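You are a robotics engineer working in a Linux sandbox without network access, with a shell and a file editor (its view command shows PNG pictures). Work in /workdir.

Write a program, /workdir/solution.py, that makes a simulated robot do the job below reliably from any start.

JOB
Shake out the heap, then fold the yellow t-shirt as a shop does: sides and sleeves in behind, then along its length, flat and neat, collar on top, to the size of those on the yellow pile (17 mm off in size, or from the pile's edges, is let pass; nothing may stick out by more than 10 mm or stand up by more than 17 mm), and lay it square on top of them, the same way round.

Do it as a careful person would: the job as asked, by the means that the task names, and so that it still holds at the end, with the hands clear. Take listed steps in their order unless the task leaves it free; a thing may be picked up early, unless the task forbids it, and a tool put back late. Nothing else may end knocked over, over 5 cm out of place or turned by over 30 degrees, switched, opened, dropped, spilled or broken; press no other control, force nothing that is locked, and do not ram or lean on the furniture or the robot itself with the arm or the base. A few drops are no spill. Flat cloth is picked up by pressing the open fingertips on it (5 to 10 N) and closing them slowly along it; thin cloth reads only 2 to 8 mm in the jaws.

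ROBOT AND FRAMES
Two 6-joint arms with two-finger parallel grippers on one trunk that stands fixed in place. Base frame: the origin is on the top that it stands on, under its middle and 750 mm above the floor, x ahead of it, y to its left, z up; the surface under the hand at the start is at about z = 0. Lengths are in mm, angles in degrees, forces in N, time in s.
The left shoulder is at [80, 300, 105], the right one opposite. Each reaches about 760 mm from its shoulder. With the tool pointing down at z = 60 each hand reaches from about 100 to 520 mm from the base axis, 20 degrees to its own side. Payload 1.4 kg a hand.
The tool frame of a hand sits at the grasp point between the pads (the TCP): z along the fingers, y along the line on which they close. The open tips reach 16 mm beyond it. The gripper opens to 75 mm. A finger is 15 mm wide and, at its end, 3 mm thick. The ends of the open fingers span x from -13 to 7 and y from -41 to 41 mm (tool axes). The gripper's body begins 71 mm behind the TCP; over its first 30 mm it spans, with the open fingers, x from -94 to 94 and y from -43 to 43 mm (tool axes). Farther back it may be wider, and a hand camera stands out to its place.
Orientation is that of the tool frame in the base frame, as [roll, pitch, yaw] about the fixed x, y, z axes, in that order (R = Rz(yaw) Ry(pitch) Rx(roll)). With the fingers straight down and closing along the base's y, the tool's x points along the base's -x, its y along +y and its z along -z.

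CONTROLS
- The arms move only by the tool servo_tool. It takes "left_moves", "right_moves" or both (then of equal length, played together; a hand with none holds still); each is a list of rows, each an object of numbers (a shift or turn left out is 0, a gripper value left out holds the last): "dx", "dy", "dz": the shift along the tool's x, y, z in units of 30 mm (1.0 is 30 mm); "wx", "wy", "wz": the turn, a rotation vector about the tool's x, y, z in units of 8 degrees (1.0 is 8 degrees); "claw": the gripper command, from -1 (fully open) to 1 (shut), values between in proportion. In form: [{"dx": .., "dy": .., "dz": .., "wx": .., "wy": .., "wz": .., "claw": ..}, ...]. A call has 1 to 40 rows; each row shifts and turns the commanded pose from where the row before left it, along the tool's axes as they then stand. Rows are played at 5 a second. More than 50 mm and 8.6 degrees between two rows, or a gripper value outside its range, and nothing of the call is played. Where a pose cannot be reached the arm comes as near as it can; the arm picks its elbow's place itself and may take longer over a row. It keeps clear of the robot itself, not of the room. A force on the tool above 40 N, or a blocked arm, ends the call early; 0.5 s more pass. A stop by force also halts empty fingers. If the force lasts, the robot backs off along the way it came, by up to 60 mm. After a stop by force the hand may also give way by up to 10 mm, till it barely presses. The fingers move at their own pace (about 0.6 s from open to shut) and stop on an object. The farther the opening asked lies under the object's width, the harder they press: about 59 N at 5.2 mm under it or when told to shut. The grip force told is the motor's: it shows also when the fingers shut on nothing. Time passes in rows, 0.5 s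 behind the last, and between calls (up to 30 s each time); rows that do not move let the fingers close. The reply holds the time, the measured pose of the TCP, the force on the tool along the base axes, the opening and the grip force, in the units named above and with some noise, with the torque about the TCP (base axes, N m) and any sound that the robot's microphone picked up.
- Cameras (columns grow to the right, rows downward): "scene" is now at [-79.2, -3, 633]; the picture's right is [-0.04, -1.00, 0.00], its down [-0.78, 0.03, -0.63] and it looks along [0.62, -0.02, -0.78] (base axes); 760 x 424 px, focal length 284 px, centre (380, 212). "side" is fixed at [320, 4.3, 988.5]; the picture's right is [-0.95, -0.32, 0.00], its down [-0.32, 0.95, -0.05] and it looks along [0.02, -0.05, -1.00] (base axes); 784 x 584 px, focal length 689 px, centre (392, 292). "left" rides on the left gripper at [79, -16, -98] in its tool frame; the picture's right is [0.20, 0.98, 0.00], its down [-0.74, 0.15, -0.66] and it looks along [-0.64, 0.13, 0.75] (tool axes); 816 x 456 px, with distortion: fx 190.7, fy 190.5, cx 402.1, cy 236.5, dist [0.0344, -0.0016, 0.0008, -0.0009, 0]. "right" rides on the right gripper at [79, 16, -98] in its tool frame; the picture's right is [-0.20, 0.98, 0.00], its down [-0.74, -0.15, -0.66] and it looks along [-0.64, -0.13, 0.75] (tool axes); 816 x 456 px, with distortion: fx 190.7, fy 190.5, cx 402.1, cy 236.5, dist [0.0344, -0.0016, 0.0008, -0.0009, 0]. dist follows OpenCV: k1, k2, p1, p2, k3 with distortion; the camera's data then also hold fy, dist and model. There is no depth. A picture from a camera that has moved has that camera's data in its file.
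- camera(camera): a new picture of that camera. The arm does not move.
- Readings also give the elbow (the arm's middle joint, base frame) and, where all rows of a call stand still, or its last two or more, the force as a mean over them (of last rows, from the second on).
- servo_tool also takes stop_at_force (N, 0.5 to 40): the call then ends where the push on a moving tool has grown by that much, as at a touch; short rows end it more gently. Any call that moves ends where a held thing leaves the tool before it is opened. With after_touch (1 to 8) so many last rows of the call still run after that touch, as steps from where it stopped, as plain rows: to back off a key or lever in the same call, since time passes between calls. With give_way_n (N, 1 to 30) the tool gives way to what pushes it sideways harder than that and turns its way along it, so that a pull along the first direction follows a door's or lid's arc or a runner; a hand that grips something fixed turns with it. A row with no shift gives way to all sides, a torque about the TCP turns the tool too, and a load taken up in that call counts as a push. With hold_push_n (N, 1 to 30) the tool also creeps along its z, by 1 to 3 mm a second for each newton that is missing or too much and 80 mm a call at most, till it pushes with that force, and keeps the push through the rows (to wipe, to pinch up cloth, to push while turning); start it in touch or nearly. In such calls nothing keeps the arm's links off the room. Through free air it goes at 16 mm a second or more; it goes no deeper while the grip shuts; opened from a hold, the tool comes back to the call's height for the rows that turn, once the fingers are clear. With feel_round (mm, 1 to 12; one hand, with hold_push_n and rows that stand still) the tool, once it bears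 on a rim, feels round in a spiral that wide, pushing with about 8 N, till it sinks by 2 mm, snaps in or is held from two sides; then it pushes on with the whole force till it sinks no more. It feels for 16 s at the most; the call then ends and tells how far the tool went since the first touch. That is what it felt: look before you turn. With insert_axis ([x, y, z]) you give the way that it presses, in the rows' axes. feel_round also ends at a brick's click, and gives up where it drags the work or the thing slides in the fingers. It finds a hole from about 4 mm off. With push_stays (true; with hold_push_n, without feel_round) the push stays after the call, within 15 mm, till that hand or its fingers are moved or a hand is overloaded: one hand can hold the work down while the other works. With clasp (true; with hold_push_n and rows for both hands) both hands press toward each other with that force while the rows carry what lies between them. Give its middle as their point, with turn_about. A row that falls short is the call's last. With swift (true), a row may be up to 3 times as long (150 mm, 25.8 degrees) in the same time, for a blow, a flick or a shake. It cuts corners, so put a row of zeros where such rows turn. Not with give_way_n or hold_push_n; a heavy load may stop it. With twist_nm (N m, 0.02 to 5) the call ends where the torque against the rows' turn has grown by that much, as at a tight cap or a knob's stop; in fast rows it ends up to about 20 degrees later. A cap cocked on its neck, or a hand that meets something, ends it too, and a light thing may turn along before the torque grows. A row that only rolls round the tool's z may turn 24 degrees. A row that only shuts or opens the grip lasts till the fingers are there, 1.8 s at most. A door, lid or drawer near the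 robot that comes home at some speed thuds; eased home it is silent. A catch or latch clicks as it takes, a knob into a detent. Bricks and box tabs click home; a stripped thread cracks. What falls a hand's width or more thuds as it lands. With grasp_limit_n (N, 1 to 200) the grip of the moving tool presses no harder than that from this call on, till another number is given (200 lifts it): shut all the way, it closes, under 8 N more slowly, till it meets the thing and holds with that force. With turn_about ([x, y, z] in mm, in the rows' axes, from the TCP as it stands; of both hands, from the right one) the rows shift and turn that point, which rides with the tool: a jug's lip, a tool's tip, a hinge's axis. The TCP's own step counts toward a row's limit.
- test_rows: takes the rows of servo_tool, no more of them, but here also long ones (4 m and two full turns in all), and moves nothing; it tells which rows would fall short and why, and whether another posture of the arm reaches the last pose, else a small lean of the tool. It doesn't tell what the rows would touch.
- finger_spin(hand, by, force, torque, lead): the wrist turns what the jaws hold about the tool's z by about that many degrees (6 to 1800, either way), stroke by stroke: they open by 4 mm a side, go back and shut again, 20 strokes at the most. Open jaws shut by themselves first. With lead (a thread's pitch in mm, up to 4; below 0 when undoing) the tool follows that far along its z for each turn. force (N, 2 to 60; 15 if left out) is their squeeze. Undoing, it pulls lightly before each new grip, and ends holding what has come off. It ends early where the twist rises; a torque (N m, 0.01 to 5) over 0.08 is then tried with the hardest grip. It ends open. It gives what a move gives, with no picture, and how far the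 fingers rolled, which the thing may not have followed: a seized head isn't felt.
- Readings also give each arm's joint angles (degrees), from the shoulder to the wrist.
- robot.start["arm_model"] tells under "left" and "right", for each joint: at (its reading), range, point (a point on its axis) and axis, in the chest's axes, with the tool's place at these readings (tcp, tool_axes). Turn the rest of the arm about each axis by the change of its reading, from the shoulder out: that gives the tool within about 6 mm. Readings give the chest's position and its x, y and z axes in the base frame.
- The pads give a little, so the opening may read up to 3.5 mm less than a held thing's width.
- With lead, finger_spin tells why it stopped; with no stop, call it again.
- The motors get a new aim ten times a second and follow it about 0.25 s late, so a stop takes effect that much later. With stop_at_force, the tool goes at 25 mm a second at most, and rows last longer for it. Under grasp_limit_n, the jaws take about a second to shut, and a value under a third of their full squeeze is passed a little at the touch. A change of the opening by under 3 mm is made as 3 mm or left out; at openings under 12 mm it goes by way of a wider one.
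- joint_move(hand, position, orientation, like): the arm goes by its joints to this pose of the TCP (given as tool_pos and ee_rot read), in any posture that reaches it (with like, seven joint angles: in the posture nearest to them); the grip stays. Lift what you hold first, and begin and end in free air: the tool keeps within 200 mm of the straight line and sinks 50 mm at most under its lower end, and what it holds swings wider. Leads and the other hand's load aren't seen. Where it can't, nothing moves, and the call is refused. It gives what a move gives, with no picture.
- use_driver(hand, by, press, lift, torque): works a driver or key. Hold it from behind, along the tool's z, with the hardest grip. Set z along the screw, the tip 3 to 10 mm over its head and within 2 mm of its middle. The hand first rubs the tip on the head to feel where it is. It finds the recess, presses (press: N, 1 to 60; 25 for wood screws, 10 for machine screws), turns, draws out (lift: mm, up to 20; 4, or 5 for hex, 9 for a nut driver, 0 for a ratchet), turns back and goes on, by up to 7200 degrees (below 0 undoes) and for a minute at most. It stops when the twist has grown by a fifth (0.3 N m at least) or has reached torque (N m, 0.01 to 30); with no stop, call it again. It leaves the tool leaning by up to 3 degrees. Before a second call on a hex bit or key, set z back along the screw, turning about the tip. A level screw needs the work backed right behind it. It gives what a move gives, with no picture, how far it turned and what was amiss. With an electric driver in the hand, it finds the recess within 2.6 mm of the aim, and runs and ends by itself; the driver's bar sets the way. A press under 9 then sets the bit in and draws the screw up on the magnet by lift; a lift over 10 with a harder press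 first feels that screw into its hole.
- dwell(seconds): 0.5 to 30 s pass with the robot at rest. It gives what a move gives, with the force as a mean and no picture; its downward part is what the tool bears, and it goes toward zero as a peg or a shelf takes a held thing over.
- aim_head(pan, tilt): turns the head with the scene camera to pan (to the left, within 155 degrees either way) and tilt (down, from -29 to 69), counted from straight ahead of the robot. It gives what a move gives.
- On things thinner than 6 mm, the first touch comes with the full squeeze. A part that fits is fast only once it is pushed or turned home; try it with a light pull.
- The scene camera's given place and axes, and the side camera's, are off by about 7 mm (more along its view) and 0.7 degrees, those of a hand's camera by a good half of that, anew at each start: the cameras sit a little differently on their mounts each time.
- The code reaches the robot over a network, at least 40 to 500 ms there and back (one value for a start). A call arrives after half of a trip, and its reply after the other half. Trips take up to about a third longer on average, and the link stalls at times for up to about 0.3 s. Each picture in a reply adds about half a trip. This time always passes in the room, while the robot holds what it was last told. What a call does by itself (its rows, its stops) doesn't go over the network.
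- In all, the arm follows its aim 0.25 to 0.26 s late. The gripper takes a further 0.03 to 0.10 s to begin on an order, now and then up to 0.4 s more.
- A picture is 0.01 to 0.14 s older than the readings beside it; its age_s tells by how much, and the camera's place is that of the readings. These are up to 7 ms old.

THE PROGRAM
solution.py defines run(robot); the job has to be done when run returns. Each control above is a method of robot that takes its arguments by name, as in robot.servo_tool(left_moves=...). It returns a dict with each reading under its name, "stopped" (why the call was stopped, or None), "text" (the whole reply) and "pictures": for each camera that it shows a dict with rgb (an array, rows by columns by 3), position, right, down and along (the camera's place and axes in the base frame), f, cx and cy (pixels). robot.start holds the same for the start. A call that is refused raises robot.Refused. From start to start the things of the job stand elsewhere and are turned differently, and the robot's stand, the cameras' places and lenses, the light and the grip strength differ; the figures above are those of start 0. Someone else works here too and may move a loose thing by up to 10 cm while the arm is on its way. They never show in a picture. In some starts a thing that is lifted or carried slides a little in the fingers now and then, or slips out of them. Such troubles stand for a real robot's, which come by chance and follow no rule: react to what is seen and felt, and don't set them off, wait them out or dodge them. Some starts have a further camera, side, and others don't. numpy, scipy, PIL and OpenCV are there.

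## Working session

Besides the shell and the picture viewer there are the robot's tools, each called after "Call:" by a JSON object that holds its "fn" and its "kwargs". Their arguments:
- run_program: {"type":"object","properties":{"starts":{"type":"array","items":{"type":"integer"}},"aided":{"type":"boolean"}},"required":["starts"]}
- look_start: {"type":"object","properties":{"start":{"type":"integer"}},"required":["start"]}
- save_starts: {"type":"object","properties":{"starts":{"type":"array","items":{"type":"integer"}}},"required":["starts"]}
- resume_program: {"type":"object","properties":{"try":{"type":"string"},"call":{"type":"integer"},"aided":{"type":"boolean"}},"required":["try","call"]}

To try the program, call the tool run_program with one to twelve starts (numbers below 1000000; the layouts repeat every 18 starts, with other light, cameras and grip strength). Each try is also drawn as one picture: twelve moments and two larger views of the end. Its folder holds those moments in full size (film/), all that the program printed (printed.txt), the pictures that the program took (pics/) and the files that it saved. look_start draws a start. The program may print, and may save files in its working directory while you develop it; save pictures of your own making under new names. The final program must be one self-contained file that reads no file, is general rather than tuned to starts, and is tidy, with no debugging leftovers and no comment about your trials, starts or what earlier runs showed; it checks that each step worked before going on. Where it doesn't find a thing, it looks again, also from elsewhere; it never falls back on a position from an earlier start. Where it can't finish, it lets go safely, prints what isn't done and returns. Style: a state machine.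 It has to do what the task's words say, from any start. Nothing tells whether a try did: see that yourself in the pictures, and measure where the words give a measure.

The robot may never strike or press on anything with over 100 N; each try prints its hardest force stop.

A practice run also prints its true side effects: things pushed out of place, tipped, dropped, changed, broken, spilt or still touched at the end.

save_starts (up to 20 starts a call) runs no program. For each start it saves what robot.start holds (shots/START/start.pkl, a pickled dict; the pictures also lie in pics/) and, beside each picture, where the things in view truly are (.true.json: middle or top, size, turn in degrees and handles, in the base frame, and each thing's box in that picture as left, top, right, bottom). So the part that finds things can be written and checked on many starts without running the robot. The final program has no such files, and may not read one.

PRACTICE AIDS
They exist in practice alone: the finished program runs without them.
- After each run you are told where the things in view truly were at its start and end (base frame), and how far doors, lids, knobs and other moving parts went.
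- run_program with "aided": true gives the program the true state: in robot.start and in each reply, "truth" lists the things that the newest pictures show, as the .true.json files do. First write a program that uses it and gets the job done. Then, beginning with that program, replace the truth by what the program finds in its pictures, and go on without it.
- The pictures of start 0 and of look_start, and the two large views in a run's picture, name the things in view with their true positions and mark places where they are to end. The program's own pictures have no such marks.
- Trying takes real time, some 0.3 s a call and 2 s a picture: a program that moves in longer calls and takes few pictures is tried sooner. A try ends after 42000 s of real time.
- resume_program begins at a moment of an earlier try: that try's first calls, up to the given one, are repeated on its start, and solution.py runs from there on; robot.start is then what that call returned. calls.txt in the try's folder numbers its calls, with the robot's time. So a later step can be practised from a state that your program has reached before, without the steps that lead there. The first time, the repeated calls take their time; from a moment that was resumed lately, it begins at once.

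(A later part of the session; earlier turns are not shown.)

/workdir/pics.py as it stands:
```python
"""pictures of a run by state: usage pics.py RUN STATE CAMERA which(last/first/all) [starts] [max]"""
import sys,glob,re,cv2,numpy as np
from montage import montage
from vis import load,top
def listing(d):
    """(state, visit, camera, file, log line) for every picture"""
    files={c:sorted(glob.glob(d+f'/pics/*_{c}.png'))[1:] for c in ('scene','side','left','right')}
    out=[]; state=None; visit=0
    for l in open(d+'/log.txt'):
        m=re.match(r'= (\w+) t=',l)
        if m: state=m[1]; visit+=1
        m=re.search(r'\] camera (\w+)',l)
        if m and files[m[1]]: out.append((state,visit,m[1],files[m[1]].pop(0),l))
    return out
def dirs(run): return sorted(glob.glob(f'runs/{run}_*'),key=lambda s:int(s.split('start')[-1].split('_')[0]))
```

```bash
cd /workdir && cat src/e_job.py
```

```text
# ------------------------------------------------------------------ the job

PARKED, BESIDE = (310.0, -395.0), (372.0, -215.0)
HEM_GRIP = 70.0
TIME_LIMIT = 1500.0


class Spoilt(Trouble):
    """The shirt does not lie as a state needs it; it has to be shaken out anew."""


class Job(Skills):
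    """The state machine. A state looks, checks what it finds, acts, and returns the next state."""

    def __init__(self, robot):
        super().__init__(robot)
        self.holder, self.holds_end, self.trades = "left", False, 0
        self.half_span, self.drape = 0.0, None
        self.hem, self.hem_way = None, 1.0
        self.shirt = None
        self.sides_open = []
        self.far_offset = dict(self.offset)

    def survey(self):
        self.edges = table_edges([self.look(pan, 52) for pan in (45, 0, -45)])
        self.arms.walls = [edge for edge in self.edges if abs(wrap(bearing(edge[0]) - 150)) < 90]
        return self.park_tray

    def park_tray(self):
        """Slides the tray out of the room that the spread shirt needs."""
        found = self.find_pile()[1]
        self.pile_size = np.array([found.length + 4, found.width])
        if self.work.local(self.pile.box(*self.pile_size / 2 + TRAY_MARGIN))[:, 1].max() < -228:
            return self.grab_heap
        self.slide_tray(self.work.moved(*PARKED))
        return self.park_tray

    # Shaking out

    def find_heap(self):
        for aside in (15, -25, 55):
            try:
                return lying(self.look_at_shirt(54, aside), Frame((0, 0)), (80, 640), (-480, 640), (55.0,), 4.0).core()
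            except Trouble:
                continue
        raise Trouble("the heap is not seen")

    def grab_heap(self):
        arms = self.arms
        arms.move([self.rest(high=True)])
        place = self.find_heap()
        hand = "left" if place[1] > -130 else "right"
        arms.move([Leg({hand: arms.goal(hand, at(place, 230.0), lean=20, gap=OPEN_GAP)})])
        place = place + lying(self.picture(hand), Frame(place), (-190, 190), (-190, 190), (55.0,), 4.0).core()
        for z in (76.0, 40.0, 4.0):
            arms.move([Leg({hand: arms.goal(hand, at(place, z + 70), lean=12, gap=OPEN_GAP)}),
                       Leg({hand: arms.goal(hand, at(place, z), lean=10)}, pace=30), Leg({hand: Goal(gap=0.0)}, rows=4)])
            if arms.opening(hand) > 0.7:
                self.holder, self.holds_end = hand, False
                return self.hang
        raise Trouble("the fingers got no hold of the heap")

    def hang(self):
        """Hangs the shirt from one hand, shakes it, trails its lowest end on the table and takes that."""
        arms, hand = self.arms, self.holder
        side, other = SIDE[hand], OTHER[hand]

        def holding(u, v, z, lean):
            return {hand: arms.goal(hand, self.work.point(u, side * v, z), lean=lean)}

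        arms.move([Leg(self.shifted([hand], 60 * UP)), Leg({**holding(330, 40, 220, 40), **self.rest([other]).goals}),
                   Leg(holding(320, 45, 535, 85))])
        self.shake([hand])
        length = np.clip(arms.tcp(hand)[2] - self.look_at_hanging([hand]).extent(1)[0], 240, 520)
        arms.move([Leg(holding(330, -50, length + 5, 70)), Leg(holding(330, 205, length - 140, 50))])
        self.take(lambda scene: self.tip_spot(other, lying(scene, self.work, (120, 560), (-300, 300)), (0, -side)))
        self.holder = other
        if self.holds_end:
            self.trades = 0
            return self.stretch
        arms.move([Leg({hand: Goal(gap=OPEN_GAP)}, rows=2)])
        self.holds_end = True
        return self.hang

    def stretch(self):
        """Pulls the shirt taut between the hands, shakes it, and tells from its outline by what it hangs."""
        low = [hand for hand in HANDS if self.arms.pos[hand][2] < 40]
        self.arms.move([Leg(self.shifted(low, 70 * UP)), self.abreast(380, 130, 240, 40), self.abreast(400, 130, 490, 75)])
        self.half_span = self.tauten(255)
        self.shake(HANDS)
        self.drape = self.look_at_hanging(HANDS)
        depths = self.drape.depths(np.arange(-100, 101, 40))
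        if self.half_span < 172 and min(depths) > 355:
            return self.set_down_hem
        if min(depths) > 255 and np.ptp(depths) < 55:
            return self.lay_hem_far
        self.trades += 1
        if self.trades > 5:
            raise Spoilt("the shirt does not come open")
        return self.trade

    def trade(self):
        """Lays the shirt out; the hand with the older grip lets go and takes the far tip on the other's side."""
        arms, keeper, other = self.arms, self.holder, OTHER[self.holder]
        side, half = SIDE[keeper], self.half_span
        v, z = self.drape.tip((0.3 * side, -1))
        depth = np.clip(self.drape.top - z, 200, 440)
        shift = np.clip(side * v - 10, 0, 130)

        def hands_at(u, near, far, z, lean):
            return Leg({hand: arms.goal(hand, self.work.point(u, SIDE[hand] * v, z), lean=lean)
                        for hand, v in ((keeper, near), (other, min(far, 215)))})

        end = max(690 - depth - 200, 215)
        arms.move([hands_at(450, half - shift, half + shift, depth + 25, 65),
                   hands_at(end, min(max(half - shift, 135), 215), half, max(depth - 255, 50), 40)]
                  + self.release([other], 45) + [self.rest([other])])
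        self.take(lambda scene: self.tip_spot(other, lying(scene, self.work, (end + 50, 600), (-250, 250)), (1, 0.3 * side)))
        self.holder = other
        return self.stretch

    def lay_hem_far(self):
        """Lays the shirt, which hangs by its sleeves, on the table with its hem away from the robot."""
        half, depth = self.half_span + 2, np.median(self.drape.depths(np.arange(-100, 101, 40)))
        self.arms.move([self.abreast(480, half, depth + 25, 60), self.abreast(480, half, depth - 10, 55),
                        self.abreast(240, half, depth - 255, 10), self.abreast(215, half, 35, 0)]
                       + self.release(HANDS, 40, 90) + [self.rest()])
        self.hem, self.hem_way = self.work.moved(450, 0), 1.0
        return self.take_hem

    def set_down_hem(self):
        """Sets the hem down to take it anew: as it is if the print faces the robot, else turned for the hands to swap."""
        arms, half = self.arms, self.half_span

        def hands_at(u, v, z, turn, lean):
            frame = self.work.moved(u, v, turn)
            return Leg({hand: arms.goal(hand, frame.point(0, SIDE[hand] * half, z), lean=lean) for hand in HANDS})

        if self.drape.print_area > 2500:
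            legs = [hands_at(440, 0, 420, 0, 65), hands_at(390, 0, 200, 0, 35), hands_at(225, 0, 35, 0, 0)]
            self.hem = self.work.moved(215, 0)
        else:
            legs = [hands_at(380, 30, 450, -45, 75), hands_at(370, 90, 380, -80, 65), hands_at(360, 110, 190, -90, 40),
                    hands_at(320, -20, 40, -102, 5)]
            self.hem = self.work.moved(318, -30, 78)
        arms.move(legs + self.release(HANDS, 40, 80) + [self.rest()])
        self.hem_way = -1.0
        return self.take_hem

    def hem_corners(self, scene):
        """The spots on the hem, just inside its corners, at which the fingers close across it."""
        way, frame = self.hem_way, self.hem
        shape = lying(scene, frame, (-130, 130), (-240, 240))
        left, right = (shape.tip((1.4 * way, side)) for side in (1, -1))
        turn = bearing(left - right) - 90
        if not 255 < np.linalg.norm(left - right) < 355 or abs(turn) > 32:
            raise Spoilt("the hem does not lie open")
        frame = frame.moved(*(left + right) / 2, turn)
        shape = lying(scene, frame, (-90, 90), (-220, 220))
        wishes = {}
        for hand in HANDS:
            side = SIDE[hand]
            v = shape.edge(1, side, *sorted([-10 * way, -36 * way]))[0]
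            u = shape.edge(0, way, *sorted([v - 30 * side, v - 6 * side]))[0]
            wishes[hand] = (u - 5 * way, v - 13 * side, -90 * side)
        self.half_span = (wishes["left"][1] - wishes["right"][1]) / 2
        return self.spots(frame, wishes, 34.0)

    def take_hem(self):
        """Shakes the shirt by the corners of its hem."""
        self.take(self.hem_corners)
        half = self.half_span = self.half_span + 4
        self.arms.move([Leg(self.shifted(HANDS, 70 * UP)), self.along_hem(380, half - 8, 240, 45),
                        self.along_hem(420, half, 490, 82)])
        self.shake(HANDS)
        self.drape = self.look_at_hanging(HANDS)
        if min(self.drape.depths(np.arange(-100, 101, 40))) < 340:
            self.trades += 1
            return self.stretch
        return self.spread if self.drape.print_area > 2500 else self.set_down_hem

    def spread(self):
        """Draws the shirt out over the table's edge, so that it lies face down with its hem toward the robot."""
        half = self.half_span
        self.arms.move([self.along_hem(590, half, 460, 80), self.along_hem(590, half, 440, 78, rows=3),
                        self.along_hem(240, half, 118, 20, 62), self.along_hem(122, half - 2, 24, 20, 48, pace=30)]
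                       + self.release(HANDS, 24, 70) + [self.rest()])
        self.hem, self.hem_way = self.work.moved(115, 0), -1.0
        return self.check_spread

    def check_spread(self):
        shirt = Spread(self.look_at_shirt(), self.hem)
        sleeves = [SIDE[hand] * shirt.shape.tip((0, SIDE[hand]))[1] for hand in HANDS]
        if shirt.shape.print_area > 1500:
            raise Spoilt("the shirt lies face up")
        if shirt.half < 142 or min(sleeves) < shirt.half + 12 or abs(wrap(shirt.frame.heading - self.work.heading)) > 12:
            return self.take_hem
        self.shirt, self.sides_open = shirt.frame, list(HANDS)
        return self.fold_side

    # Folding

    def fold_side(self):
        """Turns one side in, by its cuff and its corner of the hem together."""
        own = self.sides_open[0]
        side, gap = SIDE[own], 30.0
        outward = side * direction(self.shirt.heading + 90)

        def cuff_and_corner(scene):
            shape = lying(scene, self.shirt, (-40, 500), (-290, 290))
            border = shape.border(1, side, 220, 440)
            outer = border[side * border[:, 1] > (side * border[:, 1]).max() - 32]
            (u, v), corner = outer[len(outer) // 2], shape.edge(1, side, 20, 50)[0]
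            return self.spots(self.shirt, {own: (u, v - 8 * side, 0.0), OTHER[own]: (32.0, corner - 6 * side, 0.0)}, gap, 20.0)

        ends = {}
        for hand, spot in self.take(cuff_and_corner).items():
            u, v = self.shirt.local(spot.xy)
            width = self.pile_size[1] + (-12 if hand == own else -26)
            place = self.shirt.place([u, side * (width + gap / 2) - v]) + self.offset[hand]
            ends[hand] = at(place, 28.0), spot.att + at(18 * outward, 0.0)
        self.far_offset[own] = self.offset[own]
        self.arms.move(self.arcs(ends, 0.92))
        self.check_grip(HANDS)
        self.arms.move(self.release(HANDS, 22, 60, -16 * outward) + [self.rest()])
        self.sides_open.pop(0)
        return self.fold_side if self.sides_open else self.fold_length

    def fold_length(self):
        """Takes the hem, with the sides that are turned in on it, and lays it on the shoulders."""
        strips = []

        def hem(scene):
            strip = Spread(scene, self.shirt, 8.0)
            strips.append(strip)
            if strip.half > self.pile_size[1] / 2 + 15:
                raise Spoilt("the sides are not folded in")
            spots = {}
            for hand in HANDS:
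                v = SIDE[hand] * HEM_GRIP
                u = strip.shape.edge(0, -1, v - 14, v + 10)[0]
                spots[hand] = Spot(strip.frame.place([u + 7, v]), facing(strip.frame, hand, 96, 2, 26), 34.0)
            return spots

        self.take(hem, heights=(4.0, 10.0))
        strip, frame = strips[-1], strips[-1].frame

        def carried(u, z, forward):
            return Leg({hand: Goal(at(frame.place([u, SIDE[hand] * HEM_GRIP]) + self.offset[hand], z),
                                   facing(frame, hand, 96, forward, 27)) for hand in HANDS}, pace=35)

        legs = [carried(22, 60, 6), carried(45, 150, 22), carried(56, 237, 40)]
        self.offset = dict(self.far_offset)
        self.arms.move(legs + [carried(140, 185, 20), carried(230, 125, 5), carried(268, 76, -5)])
        self.check_grip(HANDS)
        scene = self.look_at_shirt()
        fold = lying(scene, frame, (40, 470), (-150, 150), (13.0,)).edge(0, -1, -60, 60)[0]
        neck = lying(scene, frame, (40, 470), (-150, 150)).edge(0, 1, -22, 22)[0]
        end = np.clip(268 + 2 * (neck - fold - self.pile_size[0] + 28), 300, 385)
        log('    fold neck end', I([fold, neck, end]), 'strip', I([strip.length, strip.half]))
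        self.arms.move([carried(end - 14, 70, -3), carried(end, 48, 0)] + self.smooth_off(frame.heading) + [self.rest()])
        self.shirt = frame.moved(neck - 90, 0, 180)
        return self.check_folded

    def check_folded(self):
        bundle = Folded(self.look_at_shirt(), self.shirt, (4.0, 16.0))
        self.shirt = bundle.frame
        return self.fetch_tray

    # Stacking

    def fetch_tray(self):
        """Slides the tray next to the folded shirt, where both hands reach the pile."""
        self.find_pile()
        edge = self.work.local(self.shirt.box(*self.pile_size / 2))[:, 1].min()
        target = self.work.moved(BESIDE[0], min(BESIDE[1], edge - 18 - TRAY_MARGIN - self.pile_size[1] / 2))
        if np.linalg.norm(self.pile.origin - target.origin) < 28 and abs(wrap(self.pile.heading - target.heading)) < 8:
            return self.stack
        self.slide_tray(target)
        return self.fetch_tray

    def stack(self):
        """Lifts the shirt by its fold, sets its collar on the pile's, and lays it over, face up."""
        arms = self.arms
        scene, pile = self.find_pile()
        self.inspect()
        half, inward = self.pile_size[1] / 2 - 14, 22.0

        def fold_spots(frame, z, forward):
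            spots = {}
            for hand in HANDS:
                xy, att = frame.place([0, SIDE[hand] * half]), facing(frame, hand, 90, forward, inward)
                spots[hand] = Spot(xy, arms.leaned_clear(hand, at(xy + self.offset[hand], z), att, radial(hand, xy)), 42.0)
            return spots

        def holding(frame, offsets, u, z, forward, pace):
            return Leg({hand: Goal(at(frame.place([u, SIDE[hand] * (half + 7)]) + offsets[hand], z),
                                   facing(frame, hand, 90, forward, inward)) for hand in HANDS}, pace=pace)

        hover = PILE_TOP + 55
        self.sight(fold_spots(pile.frame.moved(pile.length / 2 - 15, 0), hover, 0), scene, hover, (14.0, PILE_TOP - 6))
        offsets = dict(self.offset)
        arms.move([Leg(self.shifted(HANDS, 70 * UP)), self.rest()])
        lengths = []

        def fold_ends(scene):
            bundle = Folded(scene, self.shirt, (4.0, 16.0))
            self.shirt = bundle.frame
            lengths.append(bundle.length)
            return fold_spots(bundle.frame.moved(bundle.length / 2 - 8, 0, 180), TIP, 4)

        self.take(fold_ends, hover=62.0, heights=(8.0, 20.0))
        frame, end = self.shirt.moved(0, 0, 180), self.pile_size[0] / 2 - 42
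        log('    bundle', lengths, end)
        arms.move([holding(frame, self.offset, -90, 50, 0, 25), holding(frame, self.offset, -20, 170, 15, 35),
                   holding(frame, self.offset, -50, 272, 42, 35), holding(pile.frame, offsets, -128, 270, 46, 30)])
        self.check_grip(HANDS)
        self.side()
        arms.move([holding(pile.frame, offsets, *step) for step in
                   ((-134, 246, 40, 25), (-126, 210, 30, 25), (-30, 160, 20, 30), (end - 36, 113, 12, 30), (end, 82, 10, 15))])
        self.check_grip(HANDS)
        self.peek()
        arms.move(self.smooth_off(pile.frame.heading) + [self.rest(high=True)])
        return self.check_stack

    def check_stack(self):
        self.look(bearing(self.pile.origin + [80, 0]), 54)
        self.inspect()
        return self.return_tray

    def return_tray(self):
        if self.home is not None:
            self.slide_tray(self.home)
        self.arms.move([self.rest(high=True)])
        return None

    # Running

    def recover(self, state, trouble, failures):
        print(f"{state.__name__}: {trouble}")
        self.let_go()
        in_the_air = (self.hang, self.stretch, self.trade, self.lay_hem_far, self.set_down_hem, self.take_hem, self.spread)
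        if isinstance(trouble, Spoilt) or state in in_the_air or failures % 3 == 0:
            return self.park_tray
        return state

    def run(self):
        state, failures = self.survey, {}
        while state is not None and self.arms.reading["t"] < TIME_LIMIT:
            try:
                state = self.step(state)
            except (Trouble, self.robot.Refused) as trouble:
                failures[state] = failures.get(state, 0) + 1
                state = self.recover(state, trouble, failures[state])

    def step(self, state):
        return state()
```

```bash
cd /workdir && cat devx.py && cat sheet.py && cat cls.py && cat dryx.py && cat solution.py && cat sl.sh && cat pt.py && ls runs | tail -30
```

```text
import time, os, builtins, glob, pickle, traceback
for _f in sorted(glob.glob('/workdir/src/[a-z]_*.py')): exec(compile(open(_f).read(),_f,'exec'))
np.set_printoptions(precision=1, suppress=True, linewidth=200)
def log(*a):
    with open('log.txt','a') as f: builtins.print(*a,file=f)
def variant(): return int(os.getcwd().split('start')[-1].split('_')[0])
def I(v): return np.round(v).astype(int).tolist()
class Spy:
    """logs every call of the robot"""
    def __init__(s,robot): s._r=robot; s.start=robot.start; s.Refused=robot.Refused; s.t0=time.time(); s.truth=robot.start.get('truth'); s.tag=''; s.arms=None; s.n=0; s.cpu=0; s.t=0
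    def thing(s,name):
        for t in s.truth or []:
            if t['name']==name: return t
    def shirt(s): return s.thing('yellow t-shirt')
    def __getattr__(s,name):
        f=getattr(s._r,name)
        def g(**k):
            cpu=time.process_time()-s.cpu; r=f(**k); s.n+=1; s.cpu=time.process_time(); s.t=r.get('t',s.t)
            if r.get('truth'): s.truth=r['truth']
            o=f" #{s.n} [{time.time()-s.t0:.0f}s t={r.get('t','')}] {'' if name=='servo_tool' else name} {k.get('camera','')}{s.tag} {r['stopped'] or ''}"; s.tag=''
            if name=='servo_tool':
                for h in HANDS:
                    if h+'_moves' in k:
                        p=np.array(r[h+'_tool_pos']); o+=f" | {h[0]}{len(k[h+'_moves'])} {I(p)}"+(f" e{I(p-s.arms.pos[h])} a{I(s.arms.att[h])}" if s.arms else '')+f" F{I(r[h+'_wrist_force'])} g{r[h+'_finger_gap']}/{r[h+'_grip_force']:.0f}"
                ex=[l for l in r['text'].split('\n') if not l.startswith(('stops so far','t:','left_','right_','chest','head pan','left joints allow','right joints allow'))]
                if ex: o+="\n   >> "+" / ".join(ex)[:400]
            t=s.shirt()
            if t and name=='camera' and k['camera'] in ('scene','side'): o+=f" {I(t['own_corners'])} n{I(t['neck'])} open {t['lies_open']} top {t['top_z']}"
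            log(o.replace(', ',',')); return r
        return g
def slot(n):
    """a distinct number for each of the runs started together"""
    for i in range(n):
        try:
            os.close(os.open(f'/workdir/slots/{i}',os.O_CREAT|os.O_EXCL)); return i
        except FileExistsError: pass
    return 0

class Stop(Exception): pass
SIDE_AFTER=('check_spread','fold_length','check_folded','check_stack')
class Dev(Job):
    """the job with logging; stops before a named state or after so many troubles"""
    stop_at=None; max_troubles=3; limit=330
    def __init__(s,robot):
        r=Spy(robot); super().__init__(r); r.arms=s.arms; s.r=r; s.troubles=0
    def step(s,state):
        n=state.__name__; log(f'= {n} t={s.r.t} #{s.r.n}')
        if n in SIDE_AFTER: s.side()
        if n==s.stop_at or s.r.t>s.limit: raise Stop()
        return state()
    def side(s):
        try: s.r.camera(camera='side')
        except s.r.Refused: pass
    def peek(s,hands=False):
        s.side(); s.r.camera(camera='scene')
        if hands: s.r.camera(camera='left'); s.r.camera(camera='right')
    def recover(s,state,trouble,k):
        log('= TROUBLE',type(trouble).__name__,trouble,'| line',[f.name for f in traceback.extract_tb(trouble.__traceback__)][3:]); s.troubles+=1
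        if s.troubles>=s.max_troubles: raise Stop()
        return super().recover(state,trouble,k)
    def look_at_hanging(s,hands):
        sh=super().look_at_hanging(hands); log(f'=   hang area {sh.area/1000:.0f}k print {sh.print_area:.0f} at {I(sh.marks.mean(0)) if len(sh.marks) else None} depths {I(sh.depths(np.arange(-100,101,40)))} half {s.half_span:.0f}'); return sh
    def match(s,hand,scene,xy,z):
        super().match(hand,scene,xy,z); log(f'    match {hand} {I(xy)} offset {I(s.offset[hand])}')
    def go(s,first=None):
        if first: s.survey=getattr(s,first)
        try: s.run()
        except Stop: log('= STOP')
        except Exception: log('= CRASH',traceback.format_exc())
        log(f'= END t={s.r.t} real {time.time()-s.r.t0:.0f}')
def resumed(robot,pile=(337,-446,6)):
    j=Dev(robot); j.pile=Frame(pile[:2],pile[2]); j.pile_size=np.array([224,186.])
    j.edges=[(direction(a),o) for a,o in ((0,555),(90,425),(180,200),(-90,900))]; j.arms.walls=j.edges[1:3]
    return j
def guarded(f):
    def g(robot):
        try: f(robot)
        except Exception: log('= CRASH',traceback.format_exc())
    return g
"""sheet.py RUN what [starts] : what = hang (stretch/take_hem outlines) | state name (top views before pinches)"""
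import sys; sys.path.insert(0,'/workdir')
exec(open('/workdir/devx.py').read())
from pics import *
def events(run,starts=None):
    for d in dirs(run):
        n=int(d.split('start')[-1].split('_')[0])
        if starts and n not in starts: continue
        lines=open(d+'/log.txt').read().split('\n')
        for st,vis,cam,f,l in listing(d):
            i=lines.index(l.rstrip('\n'))
            P={}
            for q in range(i):
                for h,m in re.findall(r'\| ([lr])\d+ (\[[-\d,]+\])',lines[q]): P[h]=np.array(eval(m),float)
            m=re.search(r'(\[\[.*\]\]) n(\[.*?\])',l); C=np.array(eval(m[1])+[eval(m[2])],float) if m else None
            yield dict(n=n,st=st,vis=vis,cam=cam,f=f,P=P,C=C,after=lines[i+1:i+9],i=i,lines=lines)
def who(p,C):
    if C is None: return '?'
    dd=np.linalg.norm(C-p,axis=1); return ('K','k','C','c','N')[dd.argmin()]+(str(int(dd.min())) if dd.min()>30 else '')
def dots(im,C,fn):
    if C is None: return
    for c,t in zip(C,'KkCcN'):
        x,y=fn(c); cv2.putText(im,t,(int(x)-5,int(y)+5),0,0.6,(255,255,0) if t in 'Kk' else (255,0,255) if t in 'Cc' else (255,255,255),2)
if __name__=='__main__':
    run,what=sys.argv[1:3]; starts=[int(x) for x in sys.argv[3].split(',')] if len(sys.argv)>3 and sys.argv[3] else None
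    cols=int(sys.argv[4]) if len(sys.argv)>4 else 6
    ims=[];lab=[]
    for e in events(run,starts):
        if e['cam']!='scene': continue
        hang='hang area' in e['after'][0]
        if what=='hang' and hang and e['st']!='hang':
            v=View(load(e['f'])); mid=(e['P']['l']+e['P']['r'])/2
            g=raster((-mid[2]-20,-mid[2]+480),(-280,280),2.0); pts=np.stack([np.full(g.shape[:2],mid[0]),-g[...,1],-g[...,0]],-1)
            im=np.clip(1.4*np.stack([v.sample(v.picture['rgb'][...,k],pts) for k in (2,1,0)],-1),0,255).astype(np.uint8)
            dots(im,e['C'],lambda c:((280-c[1])/2,(mid[2]+20-c[2])/2))
            ims.append(im); lab.append(f"{e['n']} {e['st'][:4]}{e['vis']} {who(e['P']['l'],e['C'])}-{who(e['P']['r'],e['C'])} h{(e['P']['l'][1]-e['P']['r'][1])/2:.0f}")
        elif what!='hang' and e['st'] in what.replace('hang1','hang').split(',') and not hang:
            if ims and lab[-1].startswith(f"{e['n']} {e['st'][:4]}{e['vis']} "): continue
            txt='\n'.join(e['after']); txt=txt.split('camera scene')[0]
            ms=[eval(m) for m in re.findall(r'match \w+ (\[[-\d, ]+\])',txt)]; off=re.findall(r'offset (\[[-\d, ]+\])',txt)
            im=np.clip(top(load(e['f']),(80,620),(-300,300),4,2.0,marks=ms)*1.2,0,255).astype(np.uint8)
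            dots(im,e['C'],lambda c:((300-c[1])/2,(620-c[0])/2))
            ims.append(im); lab.append(f"{e['n']} {e['st'][:4]}{e['vis']} "+''.join(off).replace(' ',''))
    if os.path.exists('v/a.png'): os.remove('v/a.png')
    montage(ims[:cols*6],cols,1500//cols,'v/a.png',lab); print(len(ims))
from sheet import *
def lower_edge(d,tol=32):
    best=None
    for tilt in range(-40,41,2):
        uv=(d.points-[0,d.top])@turn2(tilt)
        low=np.percentile(uv[:,1],0.3); band=uv[uv[:,1]<low+tol]
        w=len(np.unique(np.round(band[:,0]/6)))*6
        sc=len(band)
        if best is None or sc>best[0]:
            body=uv[(uv[:,1]>low+45)&(uv[:,1]<low+110)]
            best=(sc,tilt,w,-low,np.ptp(np.percentile(body[:,0],[1,99])),band[:,0].mean())
    return best
for run in sys.argv[1:]:
  for e in events(run):
    if e['cam']=='scene' and 'hang area' in e['after'][0] and e['st']!='hang':
        v=View(load(e['f'])); mid=(e['P']['l']+e['P']['r'])/2
        try: d=hanging(v,Frame(mid,0),(-240.,240.),mid[2])
        except Trouble: continue
        sc,tilt,w,dep,bw,m=lower_edge(d); half=(e['P']['l'][1]-e['P']['r'][1])/2
        tip=d.tip((0,-1),12)
        if dep<255 and run=='025': continue
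        print(f"{e['n']} {e['st'][:4]}{e['vis']:<3} {who(e['P']['l'],e['C'])+'-'+who(e['P']['r'],e['C']):9} h{half:.0f} A{d.area/1000:3.0f} fill{sc*9/32:4.0f} tilt{tilt:3} w{w} dep{dep:.0f} body{bw:.0f} m{m:.0f} tip{I([tip[0],d.top-tip[1]])} p{d.print_area:.0f}{I([d.top-d.marks[:,1].mean()]) if len(d.marks) else ''}")
"""dry run of the experiment in solution.py on one canned scene picture: dryx.py PICTURE [variant]"""
import sys,os,glob; sys.path.insert(0,'/workdir')
from fake import Fake
from vis import load
pics=[sorted(glob.glob('/workdir/runs/'+p))[-1] for p in sys.argv[1].split(',')]
class F2(Fake):
    k=0
    def camera(s,camera):
        p=pics[min(s.k,len(pics)-1)]; s.k+=camera=='scene'
        return dict(s.rd(),pictures={camera:load(p)})
d='/tmp/f_start'+(sys.argv[2] if len(sys.argv)>2 else '0'); os.makedirs(d,exist_ok=True); os.chdir(d); open('log.txt','w')
ns={}; exec(open('/workdir/solution.py').read(),ns); g=ns
A=g['Arms']; plan=A.plan; I=g['I']
def plan2(s,legs,start=None):
    out=plan(s,legs,start)
    if out[2]>0.5:
        g['log']('   STRAIN',round(out[2],2))
        for h,t in out[0].items():
            fr=g['tool_frame'](t[:,3:5],t[:,5]); sl,B=g['solve_arm'](h,t[:,:3],fr); st=s.strain(h,t[:,:3],fr); k=st.argmax()
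            if st[k]>0.4: g['log']('     ',h,k,len(t),I(t[k,:6]),'slack',round(sl[k]),'body',round(g['body_gap'](h,B)[k]))
    return out
A.plan=plan2; g['Dev'].match=lambda *a:None; g['Dev'].look_at_hanging=lambda *a:None; g['Dev'].tauten=lambda s,limit:limit-20
r=F2((396,297,113),(398,-297,119),40); r.start['pictures']={'side':0}
g['run'](r); print(''.join(l[:230]+('' if len(l)<230 else '\n') for l in open('log.txt') if '-v' in sys.argv or not l.startswith(' #')))
exec(open('/workdir/devx.py').read())
@guarded
def run(robot):
    j=Dev(robot); j.limit=300; j.max_troubles=3; j.go()
cut -c1-${2:-210} runs/$1*/log.txt | grep -v "aim_head\|camera scene\|camera left\|camera right"; ls runs/$1*/pics | grep png | sed 's/.png//' | tr '\n' ' '
"""pt.py RUN cols name:xc:yc:z[:half] ... top views (or name@r0:r1:c0:c1 crops) -> v/a.png"""
import sys,os
from vis import *
from montage import montage
d=sorted(glob.glob('runs/'+sys.argv[1]))[-1]; ims=[]; labs=[]
for a in sys.argv[3:]:
    if '@' in a:
        n,r=a.split('@'); r0,r1,c0,c1=map(int,r.split(':')); f=sorted(glob.glob(f'{d}/pics/{n}*.png'))[0]
        ims.append(np.ascontiguousarray(load(f)['rgb'][r0:r1,c0:c1,::-1]))
    else:
        n,xc,yc,z,*r=a.split(':'); xc,yc,z=int(xc),int(yc),int(z); h=int(r[0]) if r else 170; f=sorted(glob.glob(f'{d}/pics/{n}*.png'))[0]
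        ims.append(top(load(f),(xc-h,xc+h),(yc-h,yc+h),z,h/240))
    labs.append(f.split('/')[-1][:-4])
if os.path.exists('v/a.png'): os.remove('v/a.png')
montage(ims,int(sys.argv[2]),400,'v/a.png',labs)
025_start88
026_start26
027_start26
028_start26
029_start26
030_start26
031_start26
032_start26
033_start26
034_start26
035_start26
036_start26
037_start26
038_start26
039_start26
040_start26
041_start26
042_start26
043_start100
043_start101
043_start90
043_start91
043_start92
043_start93
043_start94
043_start95
043_start96
043_start97
043_start98
043_start99
```

```bash
cd /workdir && python sheet.py 043 hang "" 7 && for d in runs/043_start*; do echo $d; grep "^=" $d/log.txt | cut -c1-130 | tr '\n' ';' | sed 's/= //g' | cut -c1-900; echo; done | head -50; python cls.py 043 2>&1 | tail -60
```

```text
42
runs/043_start100
survey t=0 #0;park_tray t=6.4 #6;park_tray t=25.2 #15;grab_heap t=29.1 #18;hang t=40.4 #24;  hang area 30k print 0 at None depths [0, 313, 334, 307, 0, 0] half 0;hang t=64.6 #36;  hang area 34k print 0 at None depths [0, 0, 262, 442, 373, 385] half 0;stretch t=85.5 #47;  hang area 40k print 0 at None depths [147, 162, 141, 117, 141, 120] half 182;trade t=96.8 #54;TROUBLE Trouble the cloth is no longer where it was seen | line ['take', 'pinch', 'sight', 'match', 'match'];park_tray t=129.9 #70;grab_heap t=133.4 #73;hang t=153.1 #80;  hang area 39k print 0 at None depths [0, 351, 417, 309, 294, 0] half 182;hang t=180.1 #92;  hang area 46k print 0 at None depths [0, 323, 419, 443, 479, 500] half 182;stretch t=201.4 #103;  hang area 66k print 0 at None depths [85, 175, 253, 238, 232, 208] half 240;trade t=215.9 #113;TROUBLE Trouble the cloth is no longer where it was seen | line ['take', 'pin

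runs/043_start101
survey t=0 #0;park_tray t=6.0 #6;park_tray t=22.6 #15;grab_heap t=26.5 #18;hang t=41.9 #24;  hang area 45k print 0 at None depths [34, 264, 270, 396, 370, 0] half 0;hang t=69.0 #36;  hang area 38k print 0 at None depths [0, 0, 537, 519, 462, 315] half 0;stretch t=94.5 #47;  hang area 64k print 0 at None depths [206, 212, 194, 164, 140, 137] half 222;trade t=107.1 #56;TROUBLE Trouble the fingers hold nothing | line ['take', 'pinch', 'check_grip'];park_tray t=150.3 #78;grab_heap t=153.9 #81;hang t=176.3 #89;  hang area 26k print 0 at None depths [124, 265, 280, 292, 0, 0] half 222;hang t=199.1 #101;  hang area 48k print 0 at None depths [0, 0, 424, 421, 448, 442] half 222;stretch t=224.7 #112;  hang area 61k print 4779 at [-21, 474] depths [141, 159, 171, 189, 201, 210] half 237;trade t=238.8 #122;TROUBLE Trouble a move ended short of its goal | line ['take', 'move', 'play'];park_tray t=27

runs/043_start90
survey t=0 #0;park_tray t=4.8 #6;park_tray t=17.9 #15;grab_heap t=21.2 #18;hang t=34.5 #24;  hang area 32k print 0 at None depths [254, 266, 368, 0, 0, 0] half 0;hang t=54.4 #36;  hang area 39k print 0 at None depths [0, 0, 320, 368, 383, 371] half 0;stretch t=72.9 #47;  hang area 75k print 6147 at [11, 430] depths [263, 245, 236, 215, 203, 167] half 221;trade t=83.5 #56;stretch t=101.5 #63;  hang area 110k print 0 at None depths [345, 402, 387, 372, 345, 333] half 182;trade t=110.4 #70;stretch t=127.4 #77;TROUBLE Trouble a move ended short of its goal | line ['move', 'play'];park_tray t=137.0 #83;grab_heap t=140.1 #86;hang t=153.2 #93;  hang area 32k print 0 at None depths [304, 356, 386, 124, 0, 0] half 182;hang t=172.3 #105;  hang area 31k print 0 at None depths [0, 0, 332, 326, 323, 290] half 182;stretch t=190.6 #116;  hang area 35k print 0 at None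 depths [54, 153, 165, 141, 120, 117

runs/043_start91
survey t=0 #0;park_tray t=5.4 #6;grab_heap t=9.3 #9;hang t=19.1 #15;  hang area 36k print 0 at None depths [0, 291, 372, 369, 0, 0] half 0;hang t=39.1 #27;  hang area 39k print 0 at None depths [0, 234, 244, 448, 406, 294] half 0;stretch t=58.2 #38;  hang area 75k print 5796 at [37, 431] depths [255, 249, 237, 219, 207, 192] half 241;trade t=70.1 #48;TROUBLE Trouble the fingers hold nothing | line ['take', 'pinch', 'check_grip'];park_tray t=111.3 #70;grab_heap t=114.4 #73;hang t=134.5 #81;  hang area 21k print 0 at None depths [94, 198, 174, 282, 0, 0] half 241;TROUBLE Trouble no clear way for the arm | line ['take', 'pinch', 'sight', 'move'];park_tray t=157.6 #97;grab_heap t=160.7 #100;hang t=170.7 #106;  hang area 23k print 0 at None depths [131, 206, 263, 209, 0, 0] half 241;hang t=191.7 #118;  hang area 28k print 0 at None depths [0, 0, 312, 324, 330, 0] half 241;stretch t=215.3 #129

runs/043_start92
survey t=0 #0;park_tray t=4.7 #6;grab_heap t=8.8 #9;hang t=17.8 #15;  hang area 36k print 0 at None depths [0, 246, 368, 354, 0, 0] half 0;hang t=38.4 #27;  hang area 22k print 0 at None depths [0, 0, 0, 180, 243, 267] half 0;stretch t=57.6 #38;  hang area 40k print 36 at [94, 494] depths [52, 67, 142, 211, 202, 169] half 198;trade t=67.6 #46;stretch t=84.9 #53;  hang area 79k print 0 at None depths [84, 168, 336, 333, 378, 381] half 158;trade t=93.3 #59;stretch t=106.7 #66;  hang area 118k print 0 at None depths [326, 329, 452, 452, 344, 332] half 193;trade t=116.8 #75;stretch t=133.9 #82;  hang area 104k print 0 at None depths [258, 273, 291, 309, 321, 333] half 242;trade t=144.9 #92;stretch t=169.7 #99;  hang area 118k print 6930 at [66, 393] depths [372, 369, 393, 423, 483, 450] half 161;set_down_hem t=177.7 #105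;take_hem t=183.4 #106;  hang area 79k print 0 at None depths [341, 359,

runs/043_start93
survey t=0 #0;park_tray t=4.8 #6;park_tray t=21.1 #15;grab_heap t=24.4 #18;hang t=33.2 #24;  hang area 30k print 0 at None depths [0, 303, 312, 300, 258, 0] half 0;hang t=54.0 #36;  hang area 30k print 0 at None depths [0, 0, 247, 361, 364, 358] half 0;stretch t=71.5 #47;  hang area 50k print 3519 at [56, 458] depths [86, 185, 218, 209, 188, 164] half 182;trade t=80.8 #54;TROUBLE Trouble a move ended short of its goal | line ['take', 'move', 'play'];park_tray t=100.7 #65;grab_heap t=103.7 #68;hang t=118.5 #76;  hang area 31k print 0 at None depths [188, 209, 275, 272, 113, 0] half 182;hang t=142.9 #88;  hang area 40k print 0 at None depths [0, 0, 265, 406, 442, 430] half 182;stretch t=160.3 #99;  hang area 55k print 0 at None depths [144, 186, 207, 168, 147, 132] half 221;trade t=171.6 #108;TROUBLE Trouble a move ended short of its goal | line ['take', 'move', 'play'];park_tray t=190.8 #

runs/043_start94
survey t=0 #0;park_tray t=5.7 #6;park_tray t=21.3 #15;grab_heap t=25.3 #18;hang t=40.2 #24;  hang area 40k print 0 at None depths [0, 279, 324, 393, 384, 0] half 0;hang t=67.6 #36;  hang area 43k print 0 at None depths [0, 0, 546, 564, 555, 0] half 0;stretch t=92.4 #47;  hang area 75k print 0 at None depths [188, 266, 248, 209, 194, 176] half 242;trade t=105.6 #57;TROUBLE Trouble no clear way for the arm | line ['take', 'pinch', 'sight', 'move'];park_tray t=137.2 #71;grab_heap t=140.6 #74;hang t=155.6 #81;  hang area 48k print 0 at None depths [0, 390, 435, 465, 432, 0] half 242;hang t=181.7 #93;  hang area 40k print 0 at None depths [0, 430, 436, 442, 436, 391] half 242;stretch t=205.6 #104;  hang area 84k print 0 at None depths [216, 234, 246, 255, 258, 264] half 257;trade t=220.0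 #115;TROUBLE Trouble the fingers hold nothing | line ['take', 'pinch', 'check_grip'];park_tray t=266.7 #13

runs/043_start95
survey t=0 #0;park_tray t=5.1 #6;park_tray t=20.1 #15;grab_heap t=23.8 #18;hang t=42.8 #24;  hang area 30k print 0 at None depths [0, 198, 372, 384, 0, 0] half 0;hang t=64.9 #36;  hang area 37k print 0 at None depths [0, 0, 320, 410, 455, 461] half 0;stretch t=84.1 #47;  hang area 77k print 4302 at [56, 415] depths [260, 260, 251, 242, 224, 209] half 238;trade t=96.5 #57;TROUBLE Trouble the fingers hold nothing | line ['take', 'pinch', 'check_grip'];park_tray t=137.8 #79;grab_heap t=141.1 #82;hang t=157.4 #90;  hang area 29k print 0 at None depths [213, 204, 246, 276, 312, 0] half 238;hang t=194.7 #106;  hang area 44k print 0 at None depths [0, 0, 292, 478, 508, 499] half 238;stretch t=214.7 #117;  hang area 64k print 0 at None depths [181, 223, 202, 169, 136, 118] half 240;trade t=227.2 #127;TROUBLE Trouble the fingers hold nothing | line ['take', 'pinch', 'check_grip'];park_tray t=266.

runs/043_start96
survey t=0 #0;park_tray t=6.7 #6;grab_heap t=11.4 #9;hang t=27.4 #15;  hang area 36k print 0 at None depths [0, 320, 359, 371, 0, 0] half 0;hang t=55.0 #27;  hang area 29k print 0 at None depths [0, 0, 439, 421, 433, 0] half 0;stretch t=77.3 #38;  hang area 50k print 3105 at [88, 464] depths [73, 100, 214, 214, 193, 169] half 221;trade t=90.8 #47;stretch t=131.6 #60;  hang area 75k print 0 at None depths [163, 310, 337, 328, 310, 283] half 162;trade t=141.1 #66;stretch t=161.8 #73;  hang area 111k print 5526 at [-78, 305] depths [433, 418, 322, 316, 319, 316] half 179;trade t=172.6 #80;stretch t=187.8 #87;  hang area 90k print 0 at None depths [249, 267, 285, 303, 315, 324] half 263;trade t=203.2 #98;stretch t=221.1 #105;  hang area 114k print 5976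 at [61, 370] depths [352, 394, 400, 421, 439, 454] half 159;trade t=230.8 #111;stretch t=251.0 #118;TROUBLE Trouble a move ended short of its

runs/043_start97
survey t=0 #0;park_tray t=5.2 #6;grab_heap t=8.9 #9;hang t=18.7 #15;  hang area 23k print 0 at None depths [190, 223, 181, 175, 0, 0] half 0;TROUBLE Trouble no clear way for the arm | line ['take', 'pinch', 'sight', 'move'];park_tray t=38.5 #29;grab_heap t=41.6 #32;hang t=63.4 #39;  hang area 13k print 0 at None depths [74, 137, 116, 116, 0, 0] half 0;hang t=82.5 #51;  hang area 35k print 0 at None depths [0, 0, 424, 415, 412, 304] half 0;stretch t=104.3 #62;  hang area 79k print 5634 at [32, 417] depths [274, 274, 262, 235, 217, 202] half 259;trade t=116.4 #73;stretch t=130.3 #80;  hang area 105k print 0 at None depths [321, 414, 447, 387, 363, 366] half 162;trade t=138.5 #86;TROUBLE Trouble the fingers hold nothing | line ['take', 'pinch', 'check_grip'];park_tray t=179.4 #110;grab_heap t=182.5 #113;hang t=198.6 #121;  hang area 22k print 0 at None depths [0, 190, 322, 169, 0, 0] half 1

runs/043_start98
survey t=0 #0;park_tray t=5.8 #6;grab_heap t=10.1 #9;hang t=20.4 #15;  hang area 34k print 0 at None depths [0, 341, 377, 383, 0, 0] half 0;hang t=46.4 #27;  hang area 50k print 0 at None depths [0, 260, 452, 478, 494, 466] half 0;stretch t=65.9 #38;  hang area 85k print 6543 at [47, 419] depths [290, 284, 275, 257, 239, 224] half 242;trade t=78.6 #48;stretch t=93.7 #55;  hang area 110k print 0 at None depths [342, 396, 381, 360, 336, 321] half 189;trade t=104.8 #64;TROUBLE Trouble the fingers hold nothing | line ['take', 'pinch', 'check_grip'];park_tray t=149.5 #88;grab_heap t=152.7 #91;hang t=171.1 #98;  hang area 35k print 0 at None depths [0, 410, 407, 374, 0, 0] half 189;hang t=195.8 #110;  hang area 50k print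 0 at None depths [0, 287, 353, 545, 548, 476] half 189;stretch t=219.7 #121;  hang area 71k print 0 at None depths [139, 223, 250, 241, 217, 190] half 243;trade t=232.1 #131;s

runs/043_start99
survey t=0 #0;park_tray t=6.7 #6;grab_heap t=11.8 #9;hang t=23.9 #15;  hang area 43k print 0 at None depths [0, 349, 331, 421, 415, 0] half 0;hang t=49.0 #27;TROUBLE Trouble a move ended short of its goal | line ['move', 'play'];park_tray t=57.4 #31;TROUBLE Trouble the yellow pile is not seen | line ['find_pile'];park_tray t=81.0 #47;TROUBLE Trouble the yellow pile is not seen | line ['find_pile'];STOP;END t=99.1 real 1045;

90 stre7   C-K43     h221 A 75 fill 263 tilt 24 w324 dep205 body375 m-89 tip[-126, 266] p6147[60]
90 stre9   C-N132    h182 A109 fill 252 tilt 22 w288 dep353 body281 m-80 tip[-66, 405] p0
90 stre16  N42-K     h182 A 35 fill 185 tilt 24 w228 dep141 body249 m-12 tip[-36, 168] p0
90 stre18  N58-C     h164 A 89 fill 195 tilt -2 w258 dep361 body240 m76 tip[150, 372] p4473[42]
90 stre20  k-C       h200 A125 fill 236 tilt 38 w270 dep337 body322 m-121 tip[-15, 437] p0
90 stre22  k-c46     h262 A 99 fill 336 tilt-28 w390 dep266 body403 m72 tip[93, 341] p6705[113]
90 stre24  N50-c34   h144 A126 fill 245 tilt-20 w312 dep421 body297 m91 tip[75, 477] p0
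91 stre6   C-K       h241 A 75 fill 271 tilt 24 w336 dep209 body386 m-49 tip[-90, 256] p5796[60]
91 stre15  C43-K     h198 A 41 fill 248 tilt 24 w306 dep137 body339 m-23 tip[-78, 173] p0
92 stre6   N-K       h198 A 40 fill 176 tilt 40 w234 dep190 body234 m-25 tip[36, 217] p36[1]
92 stre8   N42-c     h160 A 78 fill 173 tilt-30 w234 dep292 body258 m229 tip[138, 420] p0
92 stre10  K-c       h193 A118 fill 203 tilt 40 w246 dep350 body322 m-143 tip[0, 464] p0
92 stre12  K-C       h242 A104 fill 331 tilt-22 w366 dep276 body413 m88 tip[132, 339] p0
92 stre14  N78-C     h163 A118 fill 171 tilt-32 w294 dep369 body299 m158 tip[75, 498] p6903[98]
92 take16  N89-C33   h135 A 79 fill 238 tilt-24 w270 dep351 body283 m151 tip[105, 434] p0
92 take18  C-N86     h143 A 76 fill 233 tilt  0 w246 dep363 body252 m39 tip[30, 366] p0
92 stre19  C-N76     h166 A 87 fill 222 tilt -2 w246 dep318 body250 m46 tip[42, 322] p0
92 take21  k52-K115  h146 A 82 fill 296 tilt-12 w336 dep319 body334 m30 tip[96, 348] p5013[192]
92 stre22  k53-K130  h166 A 88 fill 272 tilt-16 w318 dep301 body310 m48 tip[102, 344] p5328[157]
93 stre7   C67-K46   h184 A 50 fill 215 tilt 30 w240 dep189 body293 m-29 tip[-18, 218] p3528[32]
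93 stre13  N75-K40   h224 A 55 fill 260 tilt 28 w330 dep169 body335 m24 tip[-36, 213] p0
94 stre7   N-K43     h241 A 75 fill 202 tilt 24 w336 dep220 body342 m8 tip[-51, 266] p0
94 stre13  K-C66     h258 A 84 fill 280 tilt-12 w312 dep241 body343 m43 tip[96, 264] p0
95 stre7   C-K       h240 A 77 fill 227 tilt 18 w270 dep232 body343 m-57 tip[-78, 263] p4302[84]
95 stre13  N99-K     h242 A 64 fill 185 tilt-40 w282 dep203 body276 m-4 tip[-57, 223] p0
96 stre6   C44-K     h220 A 50 fill 214 tilt 36 w246 dep191 body281 m-21 tip[0, 223] p3096[28]
96 stre8   C49-c39   h165 A 75 fill 216 tilt 28 w228 dep296 body235 m-87 tip[-33, 344] p0
96 stre10  K-c37     h181 A111 fill 199 tilt 28 w258 dep336 body367 m-133 tip[-99, 433] p5535[190]
96 stre12  K-C       h262 A 90 fill 278 tilt-26 w336 dep262 body400 m88 tip[105, 324] p0
96 stre14  N48-C     h158 A114 fill 200 tilt-22 w288 dep391 body278 m120 tip[84, 466] p5958[123]
97 stre9   C-K       h260 A 79 fill 271 tilt 26 w318 dep221 body404 m-69 tip[-78, 277] p5661[75]
97 stre11  C-N50     h164 A105 fill 175 tilt 32 w252 dep357 body259 m-138 tip[-33, 453] p0
98 stre6   C-K       h240 A 85 fill 257 tilt 24 w324 dep241 body362 m-70 tip[-87, 290] p6543[77]
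98 stre8   C31-c91   h190 A109 fill 286 tilt 26 w312 dep331 body301 m-90 tip[-66, 396] p0
98 stre14  c103-k    h240 A 71 fill 256 tilt 30 w324 dep214 body337 m-27 tip[-21, 250] p0
98 stre16  c112-C68  h161 A 88 fill 215 tilt 18 w228 dep373 body214 m-115 tip[-84, 419] p3744[72]
98 take18  c90-C     h164 A 69 fill 189 tilt-10 w234 dep362 body229 m77 tip[111, 392] p0
98 take20  C-c46     h166 A 58 fill 234 tilt-14 w246 dep284 body234 m37 tip[72, 312] p0
100 stre7   N-K54     h184 A 41 fill 151 tilt 12 w228 dep145 body309 m-18 tip[-72, 162] p0
100 stre13  c30-k34   h240 A 66 fill 241 tilt 38 w300 dep220 body335 m-12 tip[-18, 254] p0
101 stre7   N-k36     h225 A 64 fill 170 tilt 12 w222 dep195 body350 m14 tip[-75, 218] p0
101 stre13  k41-c53   h238 A 61 fill 280 tilt-22 w342 dep166 body401 m57 tip[126, 216] p4779[27]
```

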